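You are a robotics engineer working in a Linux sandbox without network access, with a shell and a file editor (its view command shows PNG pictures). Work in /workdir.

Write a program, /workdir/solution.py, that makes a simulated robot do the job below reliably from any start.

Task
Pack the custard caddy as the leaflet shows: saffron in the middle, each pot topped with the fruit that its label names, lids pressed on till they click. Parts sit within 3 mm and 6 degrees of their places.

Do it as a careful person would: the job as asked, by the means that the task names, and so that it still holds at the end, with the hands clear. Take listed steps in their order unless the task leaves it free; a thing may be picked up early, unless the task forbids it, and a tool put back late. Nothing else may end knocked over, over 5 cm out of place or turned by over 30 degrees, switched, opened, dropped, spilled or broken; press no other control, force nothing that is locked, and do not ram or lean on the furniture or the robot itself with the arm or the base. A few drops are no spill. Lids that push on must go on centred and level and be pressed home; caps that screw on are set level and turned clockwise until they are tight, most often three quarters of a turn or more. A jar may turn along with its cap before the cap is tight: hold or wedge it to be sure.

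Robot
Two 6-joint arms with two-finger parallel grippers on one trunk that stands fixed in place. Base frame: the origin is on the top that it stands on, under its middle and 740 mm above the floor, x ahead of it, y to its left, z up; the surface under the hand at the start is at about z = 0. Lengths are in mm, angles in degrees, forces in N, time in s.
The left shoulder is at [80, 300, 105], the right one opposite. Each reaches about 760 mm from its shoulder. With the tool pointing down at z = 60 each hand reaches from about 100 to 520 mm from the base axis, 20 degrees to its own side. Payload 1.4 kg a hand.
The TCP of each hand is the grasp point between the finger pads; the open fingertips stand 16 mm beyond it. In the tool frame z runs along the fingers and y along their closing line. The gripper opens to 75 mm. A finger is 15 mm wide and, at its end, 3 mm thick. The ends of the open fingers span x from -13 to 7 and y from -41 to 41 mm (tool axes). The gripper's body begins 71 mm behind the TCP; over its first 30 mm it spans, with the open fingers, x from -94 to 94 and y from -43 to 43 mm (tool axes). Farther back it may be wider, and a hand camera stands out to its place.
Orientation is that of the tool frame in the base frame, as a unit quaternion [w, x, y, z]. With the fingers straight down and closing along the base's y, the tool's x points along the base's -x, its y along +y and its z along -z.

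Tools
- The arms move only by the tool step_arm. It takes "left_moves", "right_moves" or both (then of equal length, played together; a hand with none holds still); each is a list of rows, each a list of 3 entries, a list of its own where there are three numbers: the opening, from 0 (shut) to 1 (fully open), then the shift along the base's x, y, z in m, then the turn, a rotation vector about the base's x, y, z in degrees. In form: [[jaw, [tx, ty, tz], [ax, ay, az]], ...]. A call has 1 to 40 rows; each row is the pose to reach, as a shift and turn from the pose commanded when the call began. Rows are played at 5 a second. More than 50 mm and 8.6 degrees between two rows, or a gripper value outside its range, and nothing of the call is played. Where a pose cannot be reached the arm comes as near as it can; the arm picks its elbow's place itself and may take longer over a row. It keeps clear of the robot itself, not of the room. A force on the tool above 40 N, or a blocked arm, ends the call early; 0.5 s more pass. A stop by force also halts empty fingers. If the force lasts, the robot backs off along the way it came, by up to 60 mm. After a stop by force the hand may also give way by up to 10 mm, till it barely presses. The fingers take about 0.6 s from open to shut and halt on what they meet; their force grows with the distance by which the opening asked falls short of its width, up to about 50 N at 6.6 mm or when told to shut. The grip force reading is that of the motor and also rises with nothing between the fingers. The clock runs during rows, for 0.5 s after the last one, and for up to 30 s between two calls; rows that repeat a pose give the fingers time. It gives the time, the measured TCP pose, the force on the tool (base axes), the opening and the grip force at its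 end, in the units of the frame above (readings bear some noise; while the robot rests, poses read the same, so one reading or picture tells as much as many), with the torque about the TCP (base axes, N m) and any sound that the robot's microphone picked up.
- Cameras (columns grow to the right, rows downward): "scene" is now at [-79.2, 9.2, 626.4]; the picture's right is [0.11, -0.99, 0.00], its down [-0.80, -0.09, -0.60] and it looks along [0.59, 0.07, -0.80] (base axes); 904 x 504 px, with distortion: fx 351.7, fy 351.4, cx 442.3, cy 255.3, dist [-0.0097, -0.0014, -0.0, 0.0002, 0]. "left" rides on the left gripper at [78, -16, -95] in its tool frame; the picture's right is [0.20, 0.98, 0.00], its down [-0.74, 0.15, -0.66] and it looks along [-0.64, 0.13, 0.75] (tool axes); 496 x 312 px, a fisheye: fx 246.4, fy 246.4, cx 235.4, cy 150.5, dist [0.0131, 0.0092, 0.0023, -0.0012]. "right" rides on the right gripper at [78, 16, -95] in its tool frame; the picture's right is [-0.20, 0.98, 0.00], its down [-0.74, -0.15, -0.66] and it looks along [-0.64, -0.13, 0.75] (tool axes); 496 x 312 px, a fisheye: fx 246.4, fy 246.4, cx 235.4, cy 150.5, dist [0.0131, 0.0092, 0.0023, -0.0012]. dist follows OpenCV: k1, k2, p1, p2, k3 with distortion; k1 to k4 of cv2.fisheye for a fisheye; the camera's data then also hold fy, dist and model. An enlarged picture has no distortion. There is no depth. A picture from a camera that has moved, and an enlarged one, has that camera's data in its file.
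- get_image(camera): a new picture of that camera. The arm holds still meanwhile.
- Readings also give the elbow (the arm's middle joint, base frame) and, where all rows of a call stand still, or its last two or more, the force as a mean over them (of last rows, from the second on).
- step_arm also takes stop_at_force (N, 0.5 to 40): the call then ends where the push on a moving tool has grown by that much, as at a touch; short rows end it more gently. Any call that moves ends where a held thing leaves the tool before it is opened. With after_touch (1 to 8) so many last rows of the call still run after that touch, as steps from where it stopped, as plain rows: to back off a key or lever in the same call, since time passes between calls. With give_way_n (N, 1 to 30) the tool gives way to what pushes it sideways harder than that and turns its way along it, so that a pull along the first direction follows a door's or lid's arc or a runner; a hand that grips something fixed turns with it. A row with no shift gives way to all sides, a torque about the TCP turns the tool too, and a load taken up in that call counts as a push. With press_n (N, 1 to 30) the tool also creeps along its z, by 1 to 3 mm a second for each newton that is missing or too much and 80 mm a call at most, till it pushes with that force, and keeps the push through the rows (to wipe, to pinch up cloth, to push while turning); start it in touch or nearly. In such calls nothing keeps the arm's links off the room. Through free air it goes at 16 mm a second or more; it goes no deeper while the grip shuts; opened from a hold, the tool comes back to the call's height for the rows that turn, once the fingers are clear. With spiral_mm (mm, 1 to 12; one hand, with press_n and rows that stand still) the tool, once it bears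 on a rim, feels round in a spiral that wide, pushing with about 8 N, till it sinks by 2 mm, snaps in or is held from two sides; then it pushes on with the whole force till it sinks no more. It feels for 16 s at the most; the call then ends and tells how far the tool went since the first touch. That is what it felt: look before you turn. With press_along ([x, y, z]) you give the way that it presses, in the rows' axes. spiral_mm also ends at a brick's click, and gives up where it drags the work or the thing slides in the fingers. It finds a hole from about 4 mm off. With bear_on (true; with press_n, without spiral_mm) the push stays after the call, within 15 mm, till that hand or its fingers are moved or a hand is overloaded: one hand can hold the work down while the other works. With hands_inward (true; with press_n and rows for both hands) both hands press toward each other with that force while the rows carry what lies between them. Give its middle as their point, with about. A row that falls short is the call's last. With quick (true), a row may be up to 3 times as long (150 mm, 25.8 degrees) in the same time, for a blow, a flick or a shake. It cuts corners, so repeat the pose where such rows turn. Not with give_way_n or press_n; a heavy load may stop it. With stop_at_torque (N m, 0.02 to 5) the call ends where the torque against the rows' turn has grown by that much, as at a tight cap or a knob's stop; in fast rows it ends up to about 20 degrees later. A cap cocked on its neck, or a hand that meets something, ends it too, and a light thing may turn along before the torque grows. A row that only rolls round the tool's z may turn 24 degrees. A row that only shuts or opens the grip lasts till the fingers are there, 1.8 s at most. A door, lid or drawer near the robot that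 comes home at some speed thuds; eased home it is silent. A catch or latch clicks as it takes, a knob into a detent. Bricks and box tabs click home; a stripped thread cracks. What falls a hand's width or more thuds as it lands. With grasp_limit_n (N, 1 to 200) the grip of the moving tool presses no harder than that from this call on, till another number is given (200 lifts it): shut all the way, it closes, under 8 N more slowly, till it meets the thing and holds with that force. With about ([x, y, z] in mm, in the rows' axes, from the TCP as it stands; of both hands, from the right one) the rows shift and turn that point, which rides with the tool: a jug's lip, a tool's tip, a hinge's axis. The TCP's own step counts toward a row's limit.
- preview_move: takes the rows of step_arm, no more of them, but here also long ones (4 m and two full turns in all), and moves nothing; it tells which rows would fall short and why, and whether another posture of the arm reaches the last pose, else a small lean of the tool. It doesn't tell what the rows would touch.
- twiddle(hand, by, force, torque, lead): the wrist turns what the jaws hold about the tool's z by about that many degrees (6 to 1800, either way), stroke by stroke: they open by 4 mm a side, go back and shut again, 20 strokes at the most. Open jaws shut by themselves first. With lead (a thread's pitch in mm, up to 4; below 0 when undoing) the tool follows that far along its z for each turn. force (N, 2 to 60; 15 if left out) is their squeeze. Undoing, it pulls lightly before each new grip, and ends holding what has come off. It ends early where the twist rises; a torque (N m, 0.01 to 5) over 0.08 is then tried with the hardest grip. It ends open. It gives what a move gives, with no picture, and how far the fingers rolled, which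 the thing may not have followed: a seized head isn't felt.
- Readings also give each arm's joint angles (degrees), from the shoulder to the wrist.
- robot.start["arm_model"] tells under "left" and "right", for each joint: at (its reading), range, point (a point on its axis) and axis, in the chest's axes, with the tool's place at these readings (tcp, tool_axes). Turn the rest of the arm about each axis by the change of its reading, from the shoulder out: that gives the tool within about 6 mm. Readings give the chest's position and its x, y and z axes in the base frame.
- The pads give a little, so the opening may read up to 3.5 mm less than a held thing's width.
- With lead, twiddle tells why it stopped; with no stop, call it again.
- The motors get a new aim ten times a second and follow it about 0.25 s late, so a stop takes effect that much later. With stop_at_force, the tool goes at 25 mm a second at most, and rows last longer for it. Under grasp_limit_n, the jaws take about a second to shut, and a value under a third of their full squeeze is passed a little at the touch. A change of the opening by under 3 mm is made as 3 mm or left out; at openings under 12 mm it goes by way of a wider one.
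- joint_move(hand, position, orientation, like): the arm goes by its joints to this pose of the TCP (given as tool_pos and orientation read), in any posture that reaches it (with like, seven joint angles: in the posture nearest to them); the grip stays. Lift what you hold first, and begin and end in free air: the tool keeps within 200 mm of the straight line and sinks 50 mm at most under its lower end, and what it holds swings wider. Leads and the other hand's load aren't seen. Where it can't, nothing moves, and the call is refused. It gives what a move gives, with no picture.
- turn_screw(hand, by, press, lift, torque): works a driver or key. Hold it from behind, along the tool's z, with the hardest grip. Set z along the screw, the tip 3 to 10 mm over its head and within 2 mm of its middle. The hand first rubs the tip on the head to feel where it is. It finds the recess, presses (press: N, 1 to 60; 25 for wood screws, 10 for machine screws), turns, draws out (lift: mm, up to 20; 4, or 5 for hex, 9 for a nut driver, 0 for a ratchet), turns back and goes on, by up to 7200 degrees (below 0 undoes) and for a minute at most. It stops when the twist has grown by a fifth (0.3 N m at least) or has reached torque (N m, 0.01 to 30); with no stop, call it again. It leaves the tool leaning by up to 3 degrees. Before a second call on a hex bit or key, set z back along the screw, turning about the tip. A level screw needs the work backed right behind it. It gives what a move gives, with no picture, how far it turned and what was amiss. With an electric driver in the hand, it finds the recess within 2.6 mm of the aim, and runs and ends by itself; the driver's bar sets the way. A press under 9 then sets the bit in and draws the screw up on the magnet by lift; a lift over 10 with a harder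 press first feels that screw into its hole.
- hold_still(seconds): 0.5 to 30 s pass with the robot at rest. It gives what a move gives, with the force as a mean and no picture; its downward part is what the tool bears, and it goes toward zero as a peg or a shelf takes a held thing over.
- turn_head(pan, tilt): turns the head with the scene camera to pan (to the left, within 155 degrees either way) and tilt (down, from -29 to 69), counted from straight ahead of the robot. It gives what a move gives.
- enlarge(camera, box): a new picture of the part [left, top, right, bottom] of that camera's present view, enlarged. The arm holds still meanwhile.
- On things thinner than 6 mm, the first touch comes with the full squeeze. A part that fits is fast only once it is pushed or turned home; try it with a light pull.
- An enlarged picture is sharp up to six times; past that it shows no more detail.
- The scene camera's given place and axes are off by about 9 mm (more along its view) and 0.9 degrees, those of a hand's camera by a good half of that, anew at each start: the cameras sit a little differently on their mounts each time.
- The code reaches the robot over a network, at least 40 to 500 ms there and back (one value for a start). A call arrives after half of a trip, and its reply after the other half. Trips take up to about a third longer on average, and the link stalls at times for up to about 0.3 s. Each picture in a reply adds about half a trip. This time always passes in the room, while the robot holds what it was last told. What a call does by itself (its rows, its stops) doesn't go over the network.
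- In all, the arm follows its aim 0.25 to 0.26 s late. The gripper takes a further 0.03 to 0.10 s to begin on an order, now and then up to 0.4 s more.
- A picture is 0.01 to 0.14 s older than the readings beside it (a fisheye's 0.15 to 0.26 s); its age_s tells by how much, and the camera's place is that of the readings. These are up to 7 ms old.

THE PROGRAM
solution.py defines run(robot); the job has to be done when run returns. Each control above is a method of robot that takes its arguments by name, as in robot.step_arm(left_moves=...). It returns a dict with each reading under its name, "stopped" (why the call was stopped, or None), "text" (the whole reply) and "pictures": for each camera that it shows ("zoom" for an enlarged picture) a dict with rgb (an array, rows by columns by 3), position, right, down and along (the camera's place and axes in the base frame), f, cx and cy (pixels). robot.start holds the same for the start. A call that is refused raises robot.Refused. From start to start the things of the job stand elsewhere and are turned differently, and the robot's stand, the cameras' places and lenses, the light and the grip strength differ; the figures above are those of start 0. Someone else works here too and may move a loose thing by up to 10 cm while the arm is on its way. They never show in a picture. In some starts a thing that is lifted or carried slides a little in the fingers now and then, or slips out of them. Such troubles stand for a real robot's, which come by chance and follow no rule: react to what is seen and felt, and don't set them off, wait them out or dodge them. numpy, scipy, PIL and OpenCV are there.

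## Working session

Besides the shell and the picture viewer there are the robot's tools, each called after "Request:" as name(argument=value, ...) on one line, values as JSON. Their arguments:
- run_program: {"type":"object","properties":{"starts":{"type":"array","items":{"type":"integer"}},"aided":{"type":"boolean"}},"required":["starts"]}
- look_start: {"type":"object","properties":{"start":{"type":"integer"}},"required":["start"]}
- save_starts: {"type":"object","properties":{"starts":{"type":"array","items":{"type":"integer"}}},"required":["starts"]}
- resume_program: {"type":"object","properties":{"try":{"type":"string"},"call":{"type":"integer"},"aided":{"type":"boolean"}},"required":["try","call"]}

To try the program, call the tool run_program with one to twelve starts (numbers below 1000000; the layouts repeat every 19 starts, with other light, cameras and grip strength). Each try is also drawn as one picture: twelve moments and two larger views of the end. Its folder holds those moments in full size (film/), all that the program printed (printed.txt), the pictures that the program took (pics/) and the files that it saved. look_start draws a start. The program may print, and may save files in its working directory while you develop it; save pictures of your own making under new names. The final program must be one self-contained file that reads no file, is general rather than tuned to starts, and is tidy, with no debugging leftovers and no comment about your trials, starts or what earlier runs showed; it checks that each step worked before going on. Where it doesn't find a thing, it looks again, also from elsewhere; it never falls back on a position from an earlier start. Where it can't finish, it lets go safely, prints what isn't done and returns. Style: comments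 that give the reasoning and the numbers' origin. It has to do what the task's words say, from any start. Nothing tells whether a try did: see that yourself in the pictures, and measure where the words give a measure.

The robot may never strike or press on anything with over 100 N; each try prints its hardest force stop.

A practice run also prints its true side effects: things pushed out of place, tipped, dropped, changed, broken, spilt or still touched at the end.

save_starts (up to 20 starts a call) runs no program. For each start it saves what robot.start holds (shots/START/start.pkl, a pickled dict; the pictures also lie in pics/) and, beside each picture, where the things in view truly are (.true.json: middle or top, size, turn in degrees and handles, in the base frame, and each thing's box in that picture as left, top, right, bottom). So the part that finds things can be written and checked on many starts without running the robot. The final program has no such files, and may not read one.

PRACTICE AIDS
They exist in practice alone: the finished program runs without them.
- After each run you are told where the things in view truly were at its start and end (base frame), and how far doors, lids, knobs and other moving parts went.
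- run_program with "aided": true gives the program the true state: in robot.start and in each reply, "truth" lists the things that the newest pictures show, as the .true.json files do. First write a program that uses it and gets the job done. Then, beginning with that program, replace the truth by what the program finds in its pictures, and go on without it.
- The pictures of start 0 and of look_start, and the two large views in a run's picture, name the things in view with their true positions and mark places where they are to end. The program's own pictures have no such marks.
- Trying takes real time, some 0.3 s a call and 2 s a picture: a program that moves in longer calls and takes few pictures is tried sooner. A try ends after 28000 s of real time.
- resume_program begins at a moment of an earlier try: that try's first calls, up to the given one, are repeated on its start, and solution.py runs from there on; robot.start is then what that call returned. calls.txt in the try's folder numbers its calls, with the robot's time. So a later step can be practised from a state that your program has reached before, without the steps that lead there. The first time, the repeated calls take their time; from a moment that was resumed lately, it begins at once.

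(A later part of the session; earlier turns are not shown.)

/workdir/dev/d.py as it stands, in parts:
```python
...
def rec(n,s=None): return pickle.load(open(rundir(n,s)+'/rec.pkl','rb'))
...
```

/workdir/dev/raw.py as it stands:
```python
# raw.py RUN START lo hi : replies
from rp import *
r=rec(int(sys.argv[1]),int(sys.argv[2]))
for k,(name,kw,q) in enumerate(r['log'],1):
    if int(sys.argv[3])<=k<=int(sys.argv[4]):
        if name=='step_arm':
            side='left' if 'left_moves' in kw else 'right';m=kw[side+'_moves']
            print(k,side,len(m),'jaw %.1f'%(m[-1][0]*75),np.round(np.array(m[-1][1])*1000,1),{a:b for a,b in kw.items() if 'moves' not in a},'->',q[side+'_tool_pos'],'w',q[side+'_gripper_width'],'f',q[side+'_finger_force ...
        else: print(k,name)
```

```bash
cd /workdir && sed -n 345,700p src/90_job.py
```

```text
            # A round fruit's heading is only roughly seen, so the hand keeps to the planned one.
            return shifted(planned, thing.middle) if part.rolls else thing.pose @ move.grip

        def look():
            self.inspect(arm, thing, False)

        arm.jaw = hold.opening
        self.travel(arm, backed(tool(), LOOK_NEAR))
        if self.over_caddy(thing):
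            self.follow_caddy(arm)
        look()
        # Aim with the fingertips just short of the part, so that the last stretch is a short one.
        overlap = FINGERTIP - place_of(inv(move.grip), part.hull.cloud)[:, 2].min()
        if not (arm.settle(backed(tool(), min(overlap + 4, LOOK_NEAR)), 1.5 if hold is HOLDS[part][0] else 1.0)
                and arm.glide(tool()) and not (arm.strained and arm.miss(tool()) > 4)
                and self.home_in(arm, look, tool, 1.8)):
            self.bumps += [Thing(Bump, arm.tool @ pose(p=(0, side * (arm.opening / 2 + 2), FINGERTIP))) for side in (-1, 1)]
            # Drawn together, fingers that were pushed against something come free without carrying it off.
            arm.set_jaw(hold.width + 3, grasp_limit_n=6)
            raise Trouble("something is in the fingers' way at the %s" % part.name)
        log("before grip", arm, tool(), thing)
        self.grip(arm, thing, hold)
        self.check(arm, arm.rise(LIFT))
        self.check_grasp(arm)
        self.bumps = []

    # --- leaving it ---

    def leaving_pose(self, arm, goal):
        T = way_to_leave(arm.model, arm.load, goal, self.around(arm.load.thing))
        if T is None:
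            raise Trouble("the %s can't be put there from this grip" % arm.load.thing.shape.name)
        return T

    def let_go(self, arm):
        """Fingers that can't open freely are wedged, and would carry the work off: they try higher up."""
        load = arm.load
        for _ in range(3):
            arm.set_jaw(max(load.opening, load.hold.width) + load.hold.play)
            log("opened", arm.opening - arm.jaw)
            if arm.opening > arm.jaw - 1.2:
                break
            arm.set_jaw(0)
            arm.rise(4)
        else:
            arm.set_jaw(load.hold.width + 2)
        arm.load = None

    def set_down(self, arm, goal):
        load, T = arm.load, self.leaving_pose(arm, goal)
        self.travel(arm, shifted(T, 25 * UP) @ inv(load.grasp))
        # If it meets the table early and slides in the fingers, it is down all the same.
        arm.glide(T @ inv(load.grasp))
        self.let_go(arm)
        load.thing.pose = goal.pose if load.thing.shape.spins or tilt_of(inv(goal.pose) @ T) > DEG else T
        self.check(arm, arm.rise(LIFT))

    def release_height(self, load, seat):
        """The least at which the opened fingers miss the pot even if the hand sinks by 2.5 mm.

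        A round fruit that fell even that far would roll, so it is always let go at its lowest.
        """
        heights = load.hold.drop + np.arange(0, 8, 0.5)
        tools = shifted(seat, (heights - 2.5)[:, None] * UP) @ inv(load.grasp)
        clear = clearance(tools, finger_points(load.hold.width + load.hold.play), self.packed.values()) > 1
        return heights[0 if load.thing.shape.rolls else np.argmax(clear) if clear.any() else -1]

    def lay_fruit(self, arm, well, seat):
        """Nothing guides a fruit. It is measured as it lies between the opened fingers, and shifted if need be."""
        fruit, hold = arm.load.thing, arm.load.hold

        def tool():
            # The apple's weight lies toward its skin, and as it lands it slides that way by an eighth of its fall.
            return self.caddy.pose @ seat @ pose(p=drop * (UP - Y / 8 * (fruit.shape is APPLE))) @ inv(arm.load.grasp)

        for tries_left in (3, 2, 1, 0):
            drop = self.release_height(arm.load, self.caddy.pose @ seat)
            self.check(arm, arm.glide(shifted(tool(), UP)))
            self.check(arm, self.home_in(arm, lambda: self.follow_caddy(arm), tool, 0.9))
            log("down", arm, tool(), drop)
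            self.let_go(arm)
            beside = self.misplacement(arm, fruit, well)[0]
            # To hold again, the tips have to reach about to the middle; past the middle of a round fruit.
            above_middle = place_of(arm.tool, FINGERTIP * UP)[2] - fruit.middle[2]
            if not (1.9 < beside < 5 and above_middle < (-1 if fruit.shape.rolls else 2) and tries_left):
                return
            self.grip(arm, fruit, hold)

    def insert(self, arm, well, any_spin):
        """Brings the load over its seat, aims from two heights, lowers it and lets go."""
        load, part = arm.load, arm.load.thing.shape
        seat = inv(self.caddy.pose) @ self.leaving_pose(arm, Goal(self.seat(part, well), any_spin, True))
        # How far above its seat the part first meets something. A lid has to pass over the fruit, too.
        entry = {TIN: WELL_DEPTH, POT: WELL_DEPTH, LID: RIM - SHOULDER}.get(part, RIM - CUSTARD_TOP)
        hover = entry + (34 if part is LID else 15)

        def tool(height):
            return shifted(self.caddy.pose @ seat, height * UP) @ inv(load.grasp)

        def aim():
            self.check_grasp(arm)
            self.follow_caddy(arm)
            self.leaving_pose(arm, Goal(self.caddy.pose @ seat, False, True))

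        self.travel(arm, tool(hover))
        for _ in range(3):
            aim()
            self.check(arm, arm.glide(tool(entry + 4)))
            aim()
            if part in FRUITS.values():
                self.lay_fruit(arm, well, seat)
                break
            self.check(arm, arm.settle(tool(entry + 3), 1.0))
            log("above", arm, tool(entry + 3), "")
            self.check(arm, arm.glide(tool(load.hold.drop)))
            log("down", arm, tool(load.hold.drop), "")
            if arm.tool[2, 3] < tool(min(entry - 2, 5))[2, 3]:
                self.let_go(arm)
                break
            self.check(arm, arm.rise(entry + 10))
        else:
            raise Trouble("the %s won't go in" % part.name)
        self.check(arm, arm.rise(LIFT))

    def look_down_on(self, arm, point, distances, earlier=()):
        """Takes the hand to where it sees a point from as high above as it can, 35 degrees off any earlier views."""
        tools = outlooks(arm.model, point, distances, self.around(), 20, 20 * DEG)
        if len(tools):
            sights = unit((tools @ arm.model.mount)[:, :3, 3] - point)
            worth = np.arcsin(sights[:, 2]) - 0.15 * norm(step_between(arm.tool, tools)[:, 3:])
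            for view in earlier:
                worth += 3 * np.minimum(norm(sights - unit(view.eye - point)), 35 * DEG)
            self.travel(arm, tools[np.argmax(worth)])

    def misplacement(self, arm, thing, well):
        """How far a part that was just left lies beside its seat and above it, and its tilt; infinite if unseen."""
        part = thing.shape
        self.follow_caddy(arm)
        seat = self.seat(part, well)
        guess = thing.pose = standing(*seat[:3, 3], yaw_of(thing.pose))
        view = self.look_at(arm, thing, 12)
        if part in FRUITS.values():
            # It lies at a known height, which tells its distance better than its size does.
            found = fit(part, guess, view, part.leeway(guess, (2, 2, 0.3), (1, 1, 12)), tries=4, doubt=0.03)
        else:
            found = fit(part, guess, view, part.leeway(guess, (0.6, 0.6, 1.5), 0.7), tries=3)
        astray = fit(part, guess, view, part.leeway(guess, 3.5, 7), tries=5)
        log("slid", found.score, astray.score)
        found = astray if astray.score > found.score + 0.1 else found
        log("placed", view, part, found, guess)
        if not found.is_real(view):
            return np.full(3, np.inf)
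        thing.pose = found.pose
        offset = thing.middle - place_of(seat, part.solid.middle)
        return norm(offset[:2]), offset[2], tilt_of(inv(seat) @ found.pose)

    def press(self, arm, lid):
        """Presses a lid with the shut fingers' tips on the middle of its top; true if it has clicked."""
        axes = tool_axes(*grid(HEADINGS * DEG, np.arange(-30, 46, 7.5) * DEG))
        # A leaning finger touches with the lower corner of its tip.
        corner = np.where(axes[:, 2, :1] < -0.05, 6, np.where(axes[:, 2, :1] > 0.05, -7, 0)) * X + FINGERTIP * UP
        tools = pose(axes, place_of(lid.pose, 2 * LID.solid.middle) - (axes @ corner[..., None])[..., 0])
        cost = effort(arm.model, tools, 0, self.around(lid), strict=False)
        tool = tools[np.argmin(cost + norm(step_between(arm.tool, tools)[:, 3:]))]
        self.travel(arm, shifted(tool, 14 * UP))
        arm.set_jaw(0, grasp_limit_n=10)
        arm.settle(shifted(tool, 5 * UP), 1.5)
        self.check(arm, arm.glide(tool))
        log("above", arm, tool, "")
        arm.press(PRESS_FORCES)
        log("pressed", arm.clicked, arm.reply["stopped"] or "")
        self.check(arm, arm.rise(LIFT + 15))
        return any(a.clicked for a in self.arms)

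    def finish(self, arm, thing, well, attempt):
        """Checks a part that was left at its seat, and presses it if it's a lid. Is it home? None if unseen."""
        part, allowed = thing.shape, 3.0
        if part in FRUITS.values():
            # Of the 3 mm allowed, the error in measuring is kept back; the other parts' seats centre them.
            allowed = min(2.1 + 0.15 * attempt, 2.7)
            self.look_down_on(arm, place_of(self.seat(part, well), part.solid.middle), [170, 200])
        if part is LID and any(a.clicked for a in self.arms):
            # It has caught as it was set on, so it needs no look, only the press.
            thing.pose = self.seat(part, well)
        else:
            beside, above, tilt = self.misplacement(arm, thing, well)
            if tilt > 5 * DEG or above > 4 or beside > allowed:
                return None if beside == np.inf else False
        if part is not LID or self.press(arm, thing) or self.press(arm, thing):
            self.silent.discard(well)
            return True
        # A lid that stays silent is set on anew once; after that it is left, and reported at the end.
        again = well in self.silent
        self.silent.add(well)
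        return again

    def pack(self, part, well):
        """Brings a part to its seat; false if none of its kind can be gripped as things stand."""
        home = None
        for attempt in range(8):
            things = [t for t in self.loose if t.shape is part]
            choices = [(self.plan(t, well), t) for t in list(filter(self.over_caddy, things)) or things]
            if not choices:
                raise Trouble("no %s is in sight" % part.name)
            move, thing = min(choices, key=lambda c: c[0].cost)
            self.handled = thing
            if move.cost == np.inf:
                return False
            log("plan", part, well, move, thing)
            move = self.approach(thing, well, move)
            if move.cost == np.inf:
                continue
            # Seen from this side, a part may turn out to be at its seat already.
            if home is None and norm(thing.pose[:3, 3] - self.seat(part, well)[:3, 3]) < 5:
                home = self.finish(move.arm, thing, well, attempt)
            if not home:
                self.take(thing, move)
                if not move.goal.final:
                    self.set_down(move.arm, move.goal)
                    continue
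                self.insert(move.arm, well, move.goal.any_spin)
                home = self.finish(move.arm, thing, well, attempt)
            if home:
                self.count_in(thing, well)
                return True
        raise Trouble("the %s doesn't come to sit right" % part.name)

    def recheck(self):
        """Whatever went wrong may have shifted a fruit that has no lid over it yet."""
        for well, part in FRUITS.items():
            if (part, well) in self.packed and (LID, well) not in self.packed:
                thing = self.packed.pop((part, well))
                self.loose.append(thing)
                if self.finish(self.arms[int(thing.middle[1] < 0)], thing, well, 4) is not False:
                    self.count_in(thing, well)

    def count_in(self, thing, well):
        self.loose.remove(thing)
        self.packed[thing.shape, well] = thing
        self.move_caddy(self.caddy.pose)
        for arm in self.arms:
            arm.clicked = False

    def stages(self):
        """What is left to do, stage by stage."""
        stages = [[step for step in stage if step not in self.packed] for stage in STAGES]
        return [stage for stage in stages if stage]

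    def put_aside(self, arm):
        """Sets the load down on the nearest free spot that works, upright or else as it is held."""
        thing = arm.load.thing
        rests, R = thing.shape.rests, thing.pose[:3, :3]
        levelled = least_turn(R @ rests[np.argmax(rests[:, 2] @ R[2]), 2], UP) @ R
        for attitude, any_spin in ((UPRIGHT, True), (levelled, False)):
            for spot in free_spots(self.around(thing), thing.middle):
                try:
                    return self.set_down(arm, Goal(resting(thing.shape, attitude, spot), any_spin))
                except Trouble:
                    if not arm.load:
                        raise
        self.lower_in_place(arm)

    def lower_in_place(self, arm):
        thing = arm.load.thing
        thing.pose = shifted(thing.pose, lift_needed(thing.shape, thing.pose, self.boards + [self.caddy]) * UP)
        arm.glide(thing.pose @ inv(arm.load.grasp), stop_at_force=8)
        self.let_go(arm)
        arm.rise(2 * LIFT)

    def withdraw(self, arm):
        """Takes a hand up clear of all things, and out of the way once it has set down what it holds."""
        if abs(arm.q - REST[arm.side]).max() > 4 * DEG:
            arm.rise(max(130 - arm.tool[2, 3], 0) + 1)
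        if arm.load:
            self.check(arm, True)
            self.put_aside(arm)
        self.park(arm)

    def clear_hands(self):
        for arm in self.arms:
            self.withdraw(arm)

    def pack_all(self):
        """Within a stage the wells farthest from the arm that usually serves come first, to save reaching over."""
        while self.stages():
            stage = self.stages()[0]
            foot = FOOT["left" if stage[0][0] is POT else "right"]
            stage.sort(key=lambda step: -norm((self.seat(*step)[:3, 3] - foot)[:2]))
            if not any(self.pack(*step) for step in stage):
                raise Trouble("the %s can't be gripped" % stage[0][0].name)

    def work(self):
        """Starts afresh from a new survey after any trouble, for as long as that brings the job on."""
        fruitless = 0
        while fruitless < 6:
            done = len(self.packed)
            try:
                self.clear_hands()
                # Nothing is taken for granted about the thing that gave the trouble.
                known = self.loose = [thing for thing in self.loose if thing is not self.handled]
                self.survey()
                for arm in self.arms:
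                    if not arm.calibrated:
                        self.calibrate(arm)
                self.pinpoint_new(known if self.handled else self.loose)
                self.search()
                self.recheck()
                self.pack_all()
                self.clear_hands()
                return
            except self.troubles as trouble:
                log("TROUBLE", trouble)
                print("Starting afresh: %s." % trouble)
                fruitless = 0 if len(self.packed) > done else fruitless + 1
        self.give_up()

    def give_up(self):
        """Leaves nothing in the hands, and the hands out of the way if they can get there."""
        for arm in self.arms:
            for step in (self.put_aside, self.lower_in_place, self.withdraw):
                try:
                    if arm.load or step == self.withdraw:
                        step(arm)
                except self.troubles as trouble:
                    print("While giving up: %s." % trouble)

    def report(self):
        left = ["the %s at the %s well" % (part.name, well) for stage in self.stages() for part, well in stage]
        left += ["the click of the %s pot's lid" % well for well in sorted(self.silent)]
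        print("Not done: %s." % ", ".join(left) if left else "The caddy is packed.")


def run(robot):
    job = Job(robot)
    job.work()
    job.report()
```

```bash
cd /workdir/dev && python3 raw.py 39 246 448 462 | cut -c1-260; grep -n "TROUBLE" ../runs/039_start246/trace.txt | head -12 | cut -c1-200; cat tr.py | head -40
```

```text
448 left 4 jaw 24.0 [1.5 0.5 1.5] {'grasp_limit_n': 3} -> [172.0, 392.6, 20.9] w 24.3 f 4.2 F [-0.9, 0.1, 0.0]  
449 left 8 jaw 24.0 [ 1.8  0.4 42.4] {} -> [173.9, 393.5, 62.3] w 24.3 f 3.7 F [1.1, -0.3, -1.4]  
450 enlarge
451 left 21 jaw 24.0 [ 152.2 -133.3   19.6] {} -> [324.8, 260.2, 82.7] w 24.3 f 4.0 F [-0.1, 1.5, -1.3]  
452 left 19 jaw 24.0 [ -30.3 -251.1   13.8] {} -> [296.3, 11.5, 98.3] w 24.3 f 4.3 F [0.6, 1.6, 0.1]  
453 enlarge
454 enlarge
455 left 4 jaw 24.0 [ -2.2   2.3 -12.4] {} -> [299.8, 12.8, 92.9] w 24.3 f 3.3 F [0.9, -1.5, 3.4]  
456 enlarge
457 enlarge
458 left 5 jaw 24.0 [ -5.8  -0.1 -16.6] {} -> [303.0, 14.3, 89.7] w 24.3 f 4.1 F [0.7, -0.6, 7.4]  
459 left 5 jaw 24.0 [-10.4  -1.6 -13. ] {} -> [301.6, 13.9, 89.3] w 24.7 f 3.7 F [1.9, 1.7, 10.4]  
460 left 3 jaw 24.0 [ 8.5  1.5 13. ] {} -> [301.9, 14.0, 89.9] w 24.3 f 4.1 F [1.4, 2.3, 5.7]  
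461 left 8 jaw 24.0 [ 2.2 -2.  45.7] {} -> [291.1, 9.8, 110.9] w 24.3 f 3.4 F [0.1, 0.0, 0.3]  
462 left 10 jaw 24.0 [ -46.1 -136.8  -60.5] {} -> [244.3, -127.4, 54.9] w 24.3 f 3.1 F [0.1, 1.1, 0.4]  
183:370 TROUBLE the fingers missed the apple
227:460 TROUBLE the left arm was stopped: something is in its way
247:514 TROUBLE the right arm was stopped: something is in its way
271:567 TROUBLE the banana can't be put there from this grip
291:622 TROUBLE the right arm was stopped: something is in its way
311:673 TROUBLE the banana can't be put there from this grip
331:724 TROUBLE the banana can't be put there from this grip
351:778 TROUBLE the right arm was stopped: something is in its way
# truth history of one thing: tr.py RUN START word [lo hi]
from rp import *
a=sys.argv;r=rec(int(a[1]),int(a[2]));last=None;lo,hi=(int(a[4]),int(a[5])) if len(a)>4 else (0,9999)
for k,(name,kw,q) in enumerate(r['log'],1):
    t=[(x['centre'],x['yaw'],x['tilt']) for x in q.get('truth',[]) if a[3] in x['name']]
    if t and t!=last and lo<=k<=hi: print(k,name[:4],str(t).replace('.0',''),q.get('heard') or '',end=' | ')
    if t: last=t
print()
```

```bash
cd /workdir/dev && python3 - <<'E'
from rp import *
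r=rec(39,246)
names=set()
for k,(name,kw,q) in enumerate(r['log'],1):
    for x in q.get('truth',[]): names.add(x['name'])
print(names)
E
python3 tr.py 39 246 pot 280 470 | cut -c1-3000; sed -n 150,230p ../runs/039_start246/trace.txt | cut -c1-220
```

```text
{'saffron tin', 'pot board', 'custard caddy', 'banana slice', 'apple piece', 'lid board', 'custard pot', 'ripe strawberry', 'seedless grape', 'dome lid', 'caddy leaflet', 'lemon wedge'}
307 step [([299, 114, 38], -16, 0), ([399, 115, 38], 53, 0), ([399, 14, 38], -150, 0), ([304, 18, 48], 67, 51)]  | 332 step [([299, 114, 38], -16, 0), ([399, 115, 38], 53, 0), ([399, 14, 38], -150, 0), ([304, 18, 48], 66, 51)]  | 339 step [([299, 114, 38], -16, 0), ([399, 115, 38], 53, 0), ([399, 14, 38], -150, 0), ([304, 18, 48], 66, 50)]  | 372 step [([299, 114, 38], -16, 0), ([399, 115, 38], 53, 0), ([399, 14, 38], -150, 0), ([304, 18, 48], 66, 50), ([318, 325, 5], -90, 0)]  | 382 step [([299, 114, 38], -16, 0), ([399, 115, 38], 53, 0), ([399, 14, 38], -150, 0), ([304, 18, 48], 66, 50)]  | 386 step [([299, 114, 38], -16, 0), ([399, 115, 38], 53, 0), ([399, 14, 38], -150, 0), ([304, 18, 48], 66, 50), ([318, 325, 5], -90, 0)]  | 387 step [([299, 114, 38], -16, 0), ([399, 115, 38], 53, 0), ([399, 14, 38], -150, 0), ([304, 18, 48], 66, 50)]  | 398 step [([299, 114, 38], -16, 0), ([399, 115, 38], 53, 0), ([399, 14, 38], -150, 0), ([304, 18, 48], 66, 50), ([318, 325, 5], -90, 0)]  | 401 step [([299, 114, 38], -16, 0), ([399, 115, 38], 53, 0), ([399, 14, 38], -150, 0), ([304, 18, 48], 66, 50)]  | 441 step [([299, 114, 38], -16, 0), ([399, 115, 38], 53, 0), ([399, 14, 38], -150, 0), ([304, 18, 48], 66, 50), ([318, 325, 5], -90, 0)]  | 452 step [([299, 114, 38], -16, 0), ([399, 115, 38], 53, 0), ([399, 14, 38], -150, 0), ([296, 13, 52], 59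, 26)]  | 455 step [([299, 114, 38], -16, 0), ([399, 115, 38], 53, 0), ([399, 14, 38], -150, 0), ([298, 13, 51], 59, 30)]  | 458 step [([299, 114, 38], -16, 0), ([399, 115, 38], 53, 0), ([399, 14, 38], -150, 0), ([301, 15, 49], 59, 33)]  | 459 step [([299, 114, 38], -16, 0), ([399, 115, 38], 53, 0), ([399, 14, 38], -150, 0), ([300, 15, 49], 59, 32)]  | 460 step [([299, 114, 38], -16, 0), ([399, 115, 38], 53, 0), ([399, 14, 38], -150, 0), ([300, 15, 50], 59, 31)]  | 461 step [([299, 114, 38], -16, 0), ([399, 115, 38], 53, 0), ([399, 14, 38], -150, 0), ([304, 16, 48], 63, 36)]  | 466 step [([299, 114, 38], -16, 0), ([399, 115, 38], 53, 0), ([399, 14, 38], -150, 0), ([304, 16, 48], 63, 36), ([318, 325, 5], -90, 0)]  | 
286 caddy caddy sc 0.85 sh 0.42 d [ 0.3  0.4 -0. ] [-0.  -0.   0.1] tilt 0
286 down [-0.3  0.4  0.4] [0.  0.2 0. ] F [1.5, 0.3, 1.0] w 22.0 1.0  
288 caddy caddy sc 0.81 sh 0.45 d [ 0.1 -0.1 -0.1] [ 0.  -0.  -0.1] tilt 0
289 placed grape sc 0.94 sh 0.92 d [-0. -0.  0.] [0. 0. 6.] tilt 0 (0.94 0.94) TRUE tilt 0 z [55.0, 77.0] local [ 51.  -49.5  66. ] yaw 18 seen [ 50.  -50.   65.9] yaw -144
292 caddy caddy sc 0.83 sh 0.49 d [-1.6  0.8 -0.1] [ 0.1  0.2 -0.2] tilt 0
293 placed grape sc 0.94 sh 1.00 d [-0.4 -0.   0. ] [  0.   0. -16.] tilt 0 (0.94 0.94) TRUE tilt 0 z [55.0, 77.0] local [ 51.  -49.5  66. ] yaw 18 seen [ 50.4 -50.   65.9] yaw -160
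293 plan apple apple cost 8.2 right final (True, False, 0) lean 22 at [ 189. -134.   22.]
297 inspect apple sc 0.94 sh 1.00 d [ 0.2 -0.4 -1.3] [-0.9 -1.9  0.9] tilt 0
299 inspect apple sc 0.89 sh 1.00 d [ 0.4 -0.8  0. ] [-0.8  0.1 -1. ] tilt 1
303 inspect apple sc 0.89 sh 1.00 d [ 0.3 -0.2 -0.5] [-0.4 -0.  -0.9] tilt 1
303 before grip [-0.8  0.  -1. ] [0.  0.2 0.9] F [-0.4, 0.2, 0.4] w 55.9   
304 gripped w 35.7 f 6.4
306 in hand apple sc 0.98 sh 0.68 d [0.  0.1 0.2] [ 0.2 -0.6  0.3] tilt 1 (0.98 0.99)
309 in hand apple sc 0.95 sh 0.68 d [-0.2 -0.1  0.2] [0.2 0.1 0.1] tilt 0 (0.95 0.94)
310 caddy caddy sc 0.70 sh 0.19 d [ 2.  -1.3 -0.4] [-0.1 -0.1 -0.2] tilt 0
312 in hand apple sc 0.96 sh 0.68 d [-0.1 -0.2  0.2] [0.6 0.1 0.3] tilt 0 (0.96 0.95)
313 caddy caddy sc 0.75 sh 0.16 d [0.1 0.3 0.6] [0.2 0.  0.1] tilt 0
324 caddy caddy sc 0.75 sh 0.17 d [-0.8 -0.1 -0.3] [-0.1  0.3  0.1] tilt 0
334 caddy caddy sc 0.73 sh 0.16 d [-1.6  0.9 -0.7] [ 0.  -0.1  0.3] tilt 0
337 caddy caddy sc 0.77 sh 0.16 d [-0.6  0.5 -0.1] [0.  0.  0.1] tilt 0
347 caddy caddy sc 0.77 sh 0.15 d [ 1.7 -0.3  0.9] [ 0.2 -0.1 -0.2] tilt 0
347 down [-1.7  0.5 -1.4] [-0.1  0.3  0.2] F [0.6, 0.3, 0.6] w 35.7 7.5  
349 caddy caddy sc 0.78 sh 0.14 d [-0.5  0.3  0.1] [0.  0.  0.1] tilt 0
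350 placed apple sc 0.91 sh 1.00 d [-0.9  2.7  0.1] [0.  0.3 0.1] tilt 0 (0.91 0.88) TRUE tilt 0 z [55.0, 77.0] local [-49.   47.5  66. ] yaw 0 seen [-49.1  47.3  65.9] yaw 0
353 caddy caddy sc 0.73 sh 0.30 d [ 1.  -0.3  0.5] [ 0.1 -0.1  0.1] tilt 0
354 placed apple sc 0.89 sh 1.00 d [-1.1  2.   0. ] [ 0.2  0.3 -0.5] tilt 0 (0.89 0.89) TRUE tilt 0 z [55.0, 77.0] local [-49.   47.5  66. ] yaw 0 seen [-48.9  47.9  65.9] yaw -0
354 plan apple apple cost 8.2 right final (True, False, 3) lean 22 at [386.  24.  66.]
356 inspect apple sc 0.91 sh 1.00 d [ 1.1 -0.3  0. ] [-0.4 -0.5 -0.6] tilt 0
358 caddy caddy sc 0.76 sh 0.22 d [-0.9  0.7 -0.2] [-0.   0.1 -0. ] tilt 0
359 inspect apple sc 0.89 sh 1.00 d [-0.9  0.6  0.1] [-0.3 -0.4  0.3] tilt 1
368 inspect apple sc 0.87 sh 1.00 d [-0.2 -0.8 -0.1] [0.2 0.7 1.1] tilt 0
368 before grip [-0.3  0.8  0.4] [-0.2 -0.8 -1.1] F [0.1, -0.8, 0.1] w 44.8   
369 gripped w 19.4 f 2.3
370 TROUBLE the fingers missed the apple
381 survey cad[336,73,14] ban[154,399,8] lem[303,238,20] lid[253,-215,31] lid[355,-195,31] lid[338,-95,31] lid[224,-303,31]
383 caddy caddy sc 0.74 sh 0.42 d [-1.6  2.2  0.3] [0.1 0.2 0.2] tilt 0
385 search 
385 fallen apple [385.  26.  68.] t6 0.76 1.00 0.79 TRUE off [ 0. -0.  2.] t0
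388 caddy caddy sc 0.79 sh 0.53 d [ 2.2 -4.6  0.3] [-0.3 -0.2 -0.2] tilt 0
392 caddy caddy sc 0.83 sh 0.40 d [0.3 1.6 0.1] [ 0.1 -0.2  0. ] tilt 0
394 pinpoint apple [387.  23.  69.] t6 -> t3 value 0.70 TRUE off [ 0. -1.  0.] t0
396 caddy caddy sc 0.83 sh 0.56 d [ 0.4  0.6 -0.5] [0.2 0.2 0.2] tilt 0
397 placed strawberry sc 0.79 sh 1.00 d [-1.1  1.8 -0. ] [0.  0.  0.8] tilt 0 (0.79 0.79) TRUE tilt 0 z [55.0, 84.0] local [-48.  -51.5  69. ] yaw 4 seen [-48.2 -51.9  69.8] yaw 1
399 caddy caddy sc 0.80 sh 0.53 d [-2.1 -1.  -0.2] [ 0.1  0.1 -0.2] tilt 0
400 placed grape sc 0.94 sh 1.00 d [-0.5  0.2  0. ] [ 0.  0. 18.] tilt 0 (0.94 0.94) TRUE tilt 0 z [55.0, 77.0] local [ 51.  -49.5  66. ] yaw 18 seen [ 50.5 -50.3  65.9] yaw 18
400 plan apple apple cost 8.7 left final (True, False, 3) lean 22 at [385.  22.  66.]
403 inspect apple sc 0.87 sh 1.00 d [ 0.4 -0.2  0. ] [-0.5 -0.1 -0.1] tilt 3
405 caddy caddy sc 0.79 sh 0.42 d [ 0.7  0.2 -0.6] [-0.2 -0.2 -0. ] tilt 0
406 placed apple sc 0.83 sh 1.00 d [-0.   2.7 -0. ] [ 0.5 -0.2  0.4] tilt 1 (0.83 0.84) TRUE tilt 0 z [55.0, 77.0] local [-49.   47.5  66. ] yaw -2 seen [-50.   47.3  65.9] yaw -2
408 caddy caddy sc 0.82 sh 0.28 d [0.1 0.2 0.9] [-0.2  0.1  0.3] tilt 0
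409 inspect apple sc 0.79 sh 1.00 d [-0.4 -0.  -0. ] [ 0.5 -0.1 -0. ] tilt 1
415 inspect apple sc 0.89 sh 1.00 d [-1.7 -1.   0.1] [ 0.4 -0.1 -0.2] tilt 1
415 before grip [-0.3  0.9 -1.4] [-0.4  0.2  0.1] F [0.1, 0.4, -0.3] w 44.1   
416 gripped w 35.7 f 3.3
418 in hand apple sc 0.89 sh 0.81 d [-0.1 -0.4  0.6] [ 1.4 -0.3 -0.8] tilt 3 (0.89 0.91)
420 in hand apple sc 0.90 sh 0.81 d [ 0.1 -0.3  0.6] [ 1.3 -0.4 -0.2] tilt 0 (0.90 0.90)
421 caddy caddy sc 0.84 sh 0.27 d [-0.3  0.1 -0.1] [-0.  0. -0.] tilt 0
423 in hand apple sc 0.88 sh 0.81 d [ 0.  -0.3  0.6] [ 1.6 -0.5 -0.4] tilt 0 (0.88 0.87)
424 caddy caddy sc 0.85 sh 0.24 d [ 0.2  0.2 -0.2] [ 0.1 -0.  -0. ] tilt 0
430 caddy caddy sc 0.87 sh 0.24 d [-0.5 -0.7  0.1] [-0.   0.1  0. ] tilt 0
433 caddy caddy sc 0.84 sh 0.24 d [-0.7 -0.4 -0.2] [ 0.  -0.  -0.2] tilt 0
433 down [-0.1  0.1 -0.2] [0.1 0.4 0.2] F [-0.6, 1.4, -1.0] w 35.7 5.0  
435 caddy caddy sc 0.87 sh 0.24 d [0.3 0.2 0.1] [ 0. -0.  0.] tilt 0
436 placed apple sc 0.85 sh 1.00 d [-0.2 -0.3  0. ] [ 0.3 -0.  -0.1] tilt 0 (0.85 0.86) TRUE tilt 0 z [55.0, 77.0] local [-49.   49.5  66. ] yaw 0 seen [-49.8  50.3  65.9] yaw 0
439 caddy caddy sc 0.76 sh 0.44 d [ 0.4 -0.1 -0.7] [ 0.  -0.1 -0.2] tilt 0
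440 placed apple sc 0.87 sh 1.00 d [1.1 0.6 0. ] [0.6 0.  0.6] tilt 1 (0.87 0.87) TRUE tilt 0 z [55.0, 77.0] local [-49.   49.5  66. ] yaw 0 seen [-51.1  49.4  65.9] yaw 1
440 plan banana banana cost 10.9 left final (True, True, 0) lean 15 at [154. 399.   8.]
442 inspect banana sc 0.86 sh 1.00 d [-0.8  0.4  1.9] [ 0.9 -0.   0. ] tilt 1
444 inspect banana sc 0.74 sh 1.00 d [-0.2  0.1  0.3] [0.3 0.1 0. ] tilt 2
447 inspect banana sc 0.72 sh 1.00 d [-0.2 -0.  -0.2] [-0.1 -0.  -0. ] tilt 2
447 before grip [-0.5  0.6 -0.6] [0.2 0.2 0.1] F [0.1, -0.6, 0.9] w 48.6   
448 gripped w 24.3 f 4.2
450 in hand banana sc 0.76 sh 0.53 d [ 0.2 -0.3 -0. ] [0.4 0.6 0. ] tilt 2 (0.76 0.76)
453 in hand banana sc 0.63 sh 0.54 d [-0.   0.3 -0.1] [ 0.5 -0.2 -0. ] tilt 0 (0.63 0.64)
454 caddy caddy sc 0.78 sh 0.43 d [0.2 1.  0.3] [ 0.2 -0.1  0.1] tilt 0
456 in hand banana sc 0.67 sh 0.59 d [ 0.1  0.2 -0.2] [-0.3  2.3  0. ] tilt 1 (0.67 0.73)
457 caddy caddy sc 0.80 sh 0.45 d [-0.7 -0.1 -0.7] [-0.   0.1 -0. ] tilt 0
460 TROUBLE the left arm was stopped: something is in its way
476 survey cad[336,73,14] ban[236,-119,18] lem[303,238,20] lid[253,-215,31] lid[355,-195,31] lid[224,-303,31] lid[338,-95,31]
482 pinpoint banana [ 236. -119.   18.] t0 -> t1 value 0.73 TRUE off [-1.  1.  1.] t0
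485 caddy caddy sc 0.73 sh 0.53 d [ 0.3 -2.3  0.4] [-0.1  0.  -0. ] tilt 0
```

```bash
cd /workdir/dev && python3 - <<'E'
from rp import *
r=rec(39,246)
last=None
for k,(name,kw,q) in enumerate(r['log'],1):
    t=[(x['centre'],x['yaw'],x['tilt']) for x in q.get('truth',[]) if 'custard pot' in x['name'] and abs(x['centre'][0]-300)<20 and abs(x['centre'][1]-15)<20]
    if t and t!=last and k<320: print(k,name,t,q.get('heard'))
    if t: last=t
E
python3 raw.py 39 246 300 314 | cut -c1-200; grep -n "plan\|placed" ../runs/039_start246/trace.txt | head -30 | cut -c1-200
```

```text
147 step_arm [([299.0, 15.0, 74.0], 58.0, 1)] None
148 step_arm [([298.0, 15.0, 62.0], 58.0, 1)] None
151 step_arm [([296.0, 16.0, 54.0], 58.0, 1)] None
154 step_arm [([300.0, 14.0, 59.0], 58.0, 0)] None
155 step_arm [([299.0, 15.0, 56.0], 58.0, 0)] None
156 step_arm [([300.0, 15.0, 58.0], 58.0, 0)] None
157 step_arm [([299.0, 15.0, 38.0], 58.0, 0)] None
195 step_arm [([304.0, 18.0, 48.0], 67.0, 51)] None
300 right 7 jaw 56.0 [ 13.2   2.2 -29.8] {} -> [193.3, -141.3, 48.6] w 55.9 f 0.0 F [-0.3, -0.3, 0.7]  
301 right 3 jaw 56.0 [-1.4  2.   1.8] {} -> [191.7, -139.6, 48.3] w 55.9 f 0.1 F [0.5, 0.8, -1.5]  
302 right 5 jaw 56.0 [  6.1  -0.1 -17. ] {} -> [197.5, -138.4, 33.5] w 55.9 f 0.0 F [-0.4, 0.2, 0.4]  
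303 enlarge
304 right 4 jaw 0.0 [0.6 0.7 1.4] {'grasp_limit_n': 3} -> [197.6, -138.7, 33.5] w 35.7 f 6.4 F [0.3, 0.9, 0.3]  
305 right 8 jaw 0.0 [ 0.8  0.  43.3] {} -> [197.9, -139.6, 74.0] w 35.7 f 5.8 F [0.1, 0.2, -0.5]  
306 enlarge
307 right 21 jaw 0.0 [184.8 139.6  31.5] {} -> [382.8, 1.4, 109.1] w 35.7 f 6.0 F [-2.3, -1.2, -1.3]  
308 right 3 jaw 0.0 [16.5  8.7 -5.9] {} -> [399.8, 9.1, 103.3] w 35.7 f 5.9 F [-6.6, -4.4, -2.4]  
309 enlarge
310 enlarge
311 right 4 jaw 0.0 [ 0.9 -1.3 -9. ] {} -> [399.9, 8.7, 90.1] w 35.7 f 5.8 F [1.1, 0.7, -0.3]  
312 enlarge
313 enlarge
314 right 3 jaw 0.0 [-0.4  1.6 -2.9] {} -> [399.9, 9.9, 87.6] w 35.7 f 6.4 F [2.1, 1.1, 0.8]  
20:59 plan tin middle cost 2.4 left final (True, True, 0) lean 8 at [383. 240.  29.]
34:83 placed tin sc 0.78 sh 0.79 d [-0.2  1.  -0.1] [-0.6 -0.6 -0. ] tilt 1 (0.78 0.79) TRUE tilt 0 z [11.0, 50.0] local [ 0.  -0.5 31. ] yaw 21 seen [ 0.1 -1.  30.3] yaw 110
35:83 plan pot apple cost 3.4 left final (True, True, 0) lean 8 at [251. 507.  27.]
49:106 placed pot sc 0.68 sh 0.89 d [-0.9 -0.2 -0. ] [-0.1 -0.1  0. ] tilt 0 (0.68 0.70) TRUE tilt 0 z [11.0, 64.0] local [-50.   50.5  38. ] yaw 30 seen [-49.2  50.2  37.7] yaw -50
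50:106 plan pot strawberry cost 2.6 left final (True, True, 0) lean 0 at [242. 317.  37.]
64:135 placed pot sc 0.68 sh 0.85 d [-0.8 -0.1  0.2] [-0.1 -0.1  0. ] tilt 0 (0.68 0.68) TRUE tilt 0 z [11.0, 64.0] local [-50.  -49.5  38. ] yaw -129 seen [-49.3 -49.9  37.9] yaw -175
65:135 plan pot banana cost 2.5 left final (True, True, 0) lean 0 at [353. 328.  37.]
79:161 placed pot sc 0.66 sh 0.89 d [-0.4  0.7  0.7] [-0.3 -0.   0. ] tilt 0 (0.66 0.66) TRUE tilt 0 z [11.0, 64.0] local [50.  49.5 38. ] yaw -122 seen [50.3 49.5 38.4] yaw 145
80:161 plan pot grape cost 3.7 left final (True, True, 0) lean 15 at [366. 478.  34.]
94:183 placed pot sc 0.72 sh 0.76 d [-0.3 -0.2 -0.3] [-0.2 -0.3 -0. ] tilt 0 (0.72 0.72) TRUE tilt 0 z [11.0, 64.0] local [ 50.  -49.5  38. ] yaw 164 seen [ 50.2 -49.7  37.4] yaw 80
95:183 plan strawberry strawberry cost 8.8 left final (True, False, 0) lean 8 at [ 136. -157.   15.]
111:218 placed strawberry sc 0.80 sh 0.80 d [ 2.2  3.3 -0.1] [ 0.  0. -3.] tilt 0 (0.80 0.80) TRUE tilt 0 z [55.0, 84.0] local [-51.  -53.5  69. ] yaw 2 seen [-51.5 -53.3  69.7] yaw -3
118:236 placed strawberry sc 0.80 sh 0.76 d [-0.6  1.2 -0. ] [0.  0.  6.6] tilt 0 (0.80 0.80) TRUE tilt 0 z [55.0, 84.0] local [-48.  -51.5  69. ] yaw 4 seen [-48.7 -51.3  69.8] yaw 7
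120:240 placed strawberry sc 0.77 sh 1.00 d [-1.3  1.4 -0. ] [ 0.   0.  -3.5] tilt 0 (0.77 0.77) TRUE tilt 0 z [55.0, 84.0] local [-48.  -51.5  69. ] yaw 4 seen [-48.  -51.4  69.8] yaw 3
121:240 plan grape grape cost 6.0 left final (True, True, 0) lean 15 at [196. -76.  21.]
135:263 placed grape sc 0.82 sh 0.88 d [-0.1  1.5 -0. ] [0.  0.  4.5] tilt 0 (0.82 0.82) TRUE tilt 0 z [55.0, 77.0] local [ 51.  -51.5  66. ] yaw 6 seen [ 50.1 -51.5  65.9] yaw -160
137:267 placed grape sc 0.95 sh 1.00 d [-0.7  2.   0. ] [  0.    0.  -11.4] tilt 0 (0.95 0.95) TRUE tilt 0 z [55.0, 77.0] local [ 51.  -51.5  66. ] yaw 6 seen [ 50.7 -52.   65.9] yaw -171
138:267 plan grape grape cost 9.5 left final (True, True, 1) lean 15 at [285. 121.  66.]
153:289 placed grape sc 0.94 sh 0.92 d [-0. -0.  0.] [0. 0. 6.] tilt 0 (0.94 0.94) TRUE tilt 0 z [55.0, 77.0] local [ 51.  -49.5  66. ] yaw 18 seen [ 50.  -50.   65.9] yaw -144
155:293 placed grape sc 0.94 sh 1.00 d [-0.4 -0.   0. ] [  0.   0. -16.] tilt 0 (0.94 0.94) TRUE tilt 0 z [55.0, 77.0] local [ 51.  -49.5  66. ] yaw 18 seen [ 50.4 -50.   65.9] yaw -160
156:293 plan apple apple cost 8.2 right final (True, False, 0) lean 22 at [ 189. -134.   22.]
173:350 placed apple sc 0.91 sh 1.00 d [-0.9  2.7  0.1] [0.  0.3 0.1] tilt 0 (0.91 0.88) TRUE tilt 0 z [55.0, 77.0] local [-49.   47.5  66. ] yaw 0 seen [-49.1  47.3  65.9] yaw 0
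175:354 placed apple sc 0.89 sh 1.00 d [-1.1  2.   0. ] [ 0.2  0.3 -0.5] tilt 0 (0.89 0.89) TRUE tilt 0 z [55.0, 77.0] local [-49.   47.5  66. ] yaw 0 seen [-48.9  47.9  65.9] yaw -0
176:354 plan apple apple cost 8.2 right final (True, False, 3) lean 22 at [386.  24.  66.]
192:397 placed strawberry sc 0.79 sh 1.00 d [-1.1  1.8 -0. ] [0.  0.  0.8] tilt 0 (0.79 0.79) TRUE tilt 0 z [55.0, 84.0] local [-48.  -51.5  69. ] yaw 4 seen [-48.2 -51.9  69.8] yaw 1
194:400 placed grape sc 0.94 sh 1.00 d [-0.5  0.2  0. ] [ 0.  0. 18.] tilt 0 (0.94 0.94) TRUE tilt 0 z [55.0, 77.0] local [ 51.  -49.5  66. ] yaw 18 seen [ 50.5 -50.3  65.9] yaw 18
195:400 plan apple apple cost 8.7 left final (True, False, 3) lean 22 at [385.  22.  66.]
198:406 placed apple sc 0.83 sh 1.00 d [-0.   2.7 -0. ] [ 0.5 -0.2  0.4] tilt 1 (0.83 0.84) TRUE tilt 0 z [55.0, 77.0] local [-49.   47.5  66. ] yaw -2 seen [-50.   47.3  65.9] yaw -2
213:436 placed apple sc 0.85 sh 1.00 d [-0.2 -0.3  0. ] [ 0.3 -0.  -0.1] tilt 0 (0.85 0.86) TRUE tilt 0 z [55.0, 77.0] local [-49.   49.5  66. ] yaw 0 seen [-49.8  50.3  65.9] yaw 0
215:440 placed apple sc 0.87 sh 1.00 d [1.1 0.6 0. ] [0.6 0.  0.6] tilt 1 (0.87 0.87) TRUE tilt 0 z [55.0, 77.0] local [-49.   49.5  66. ] yaw 0 seen [-51.1  49.4  65.9] yaw 1
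```

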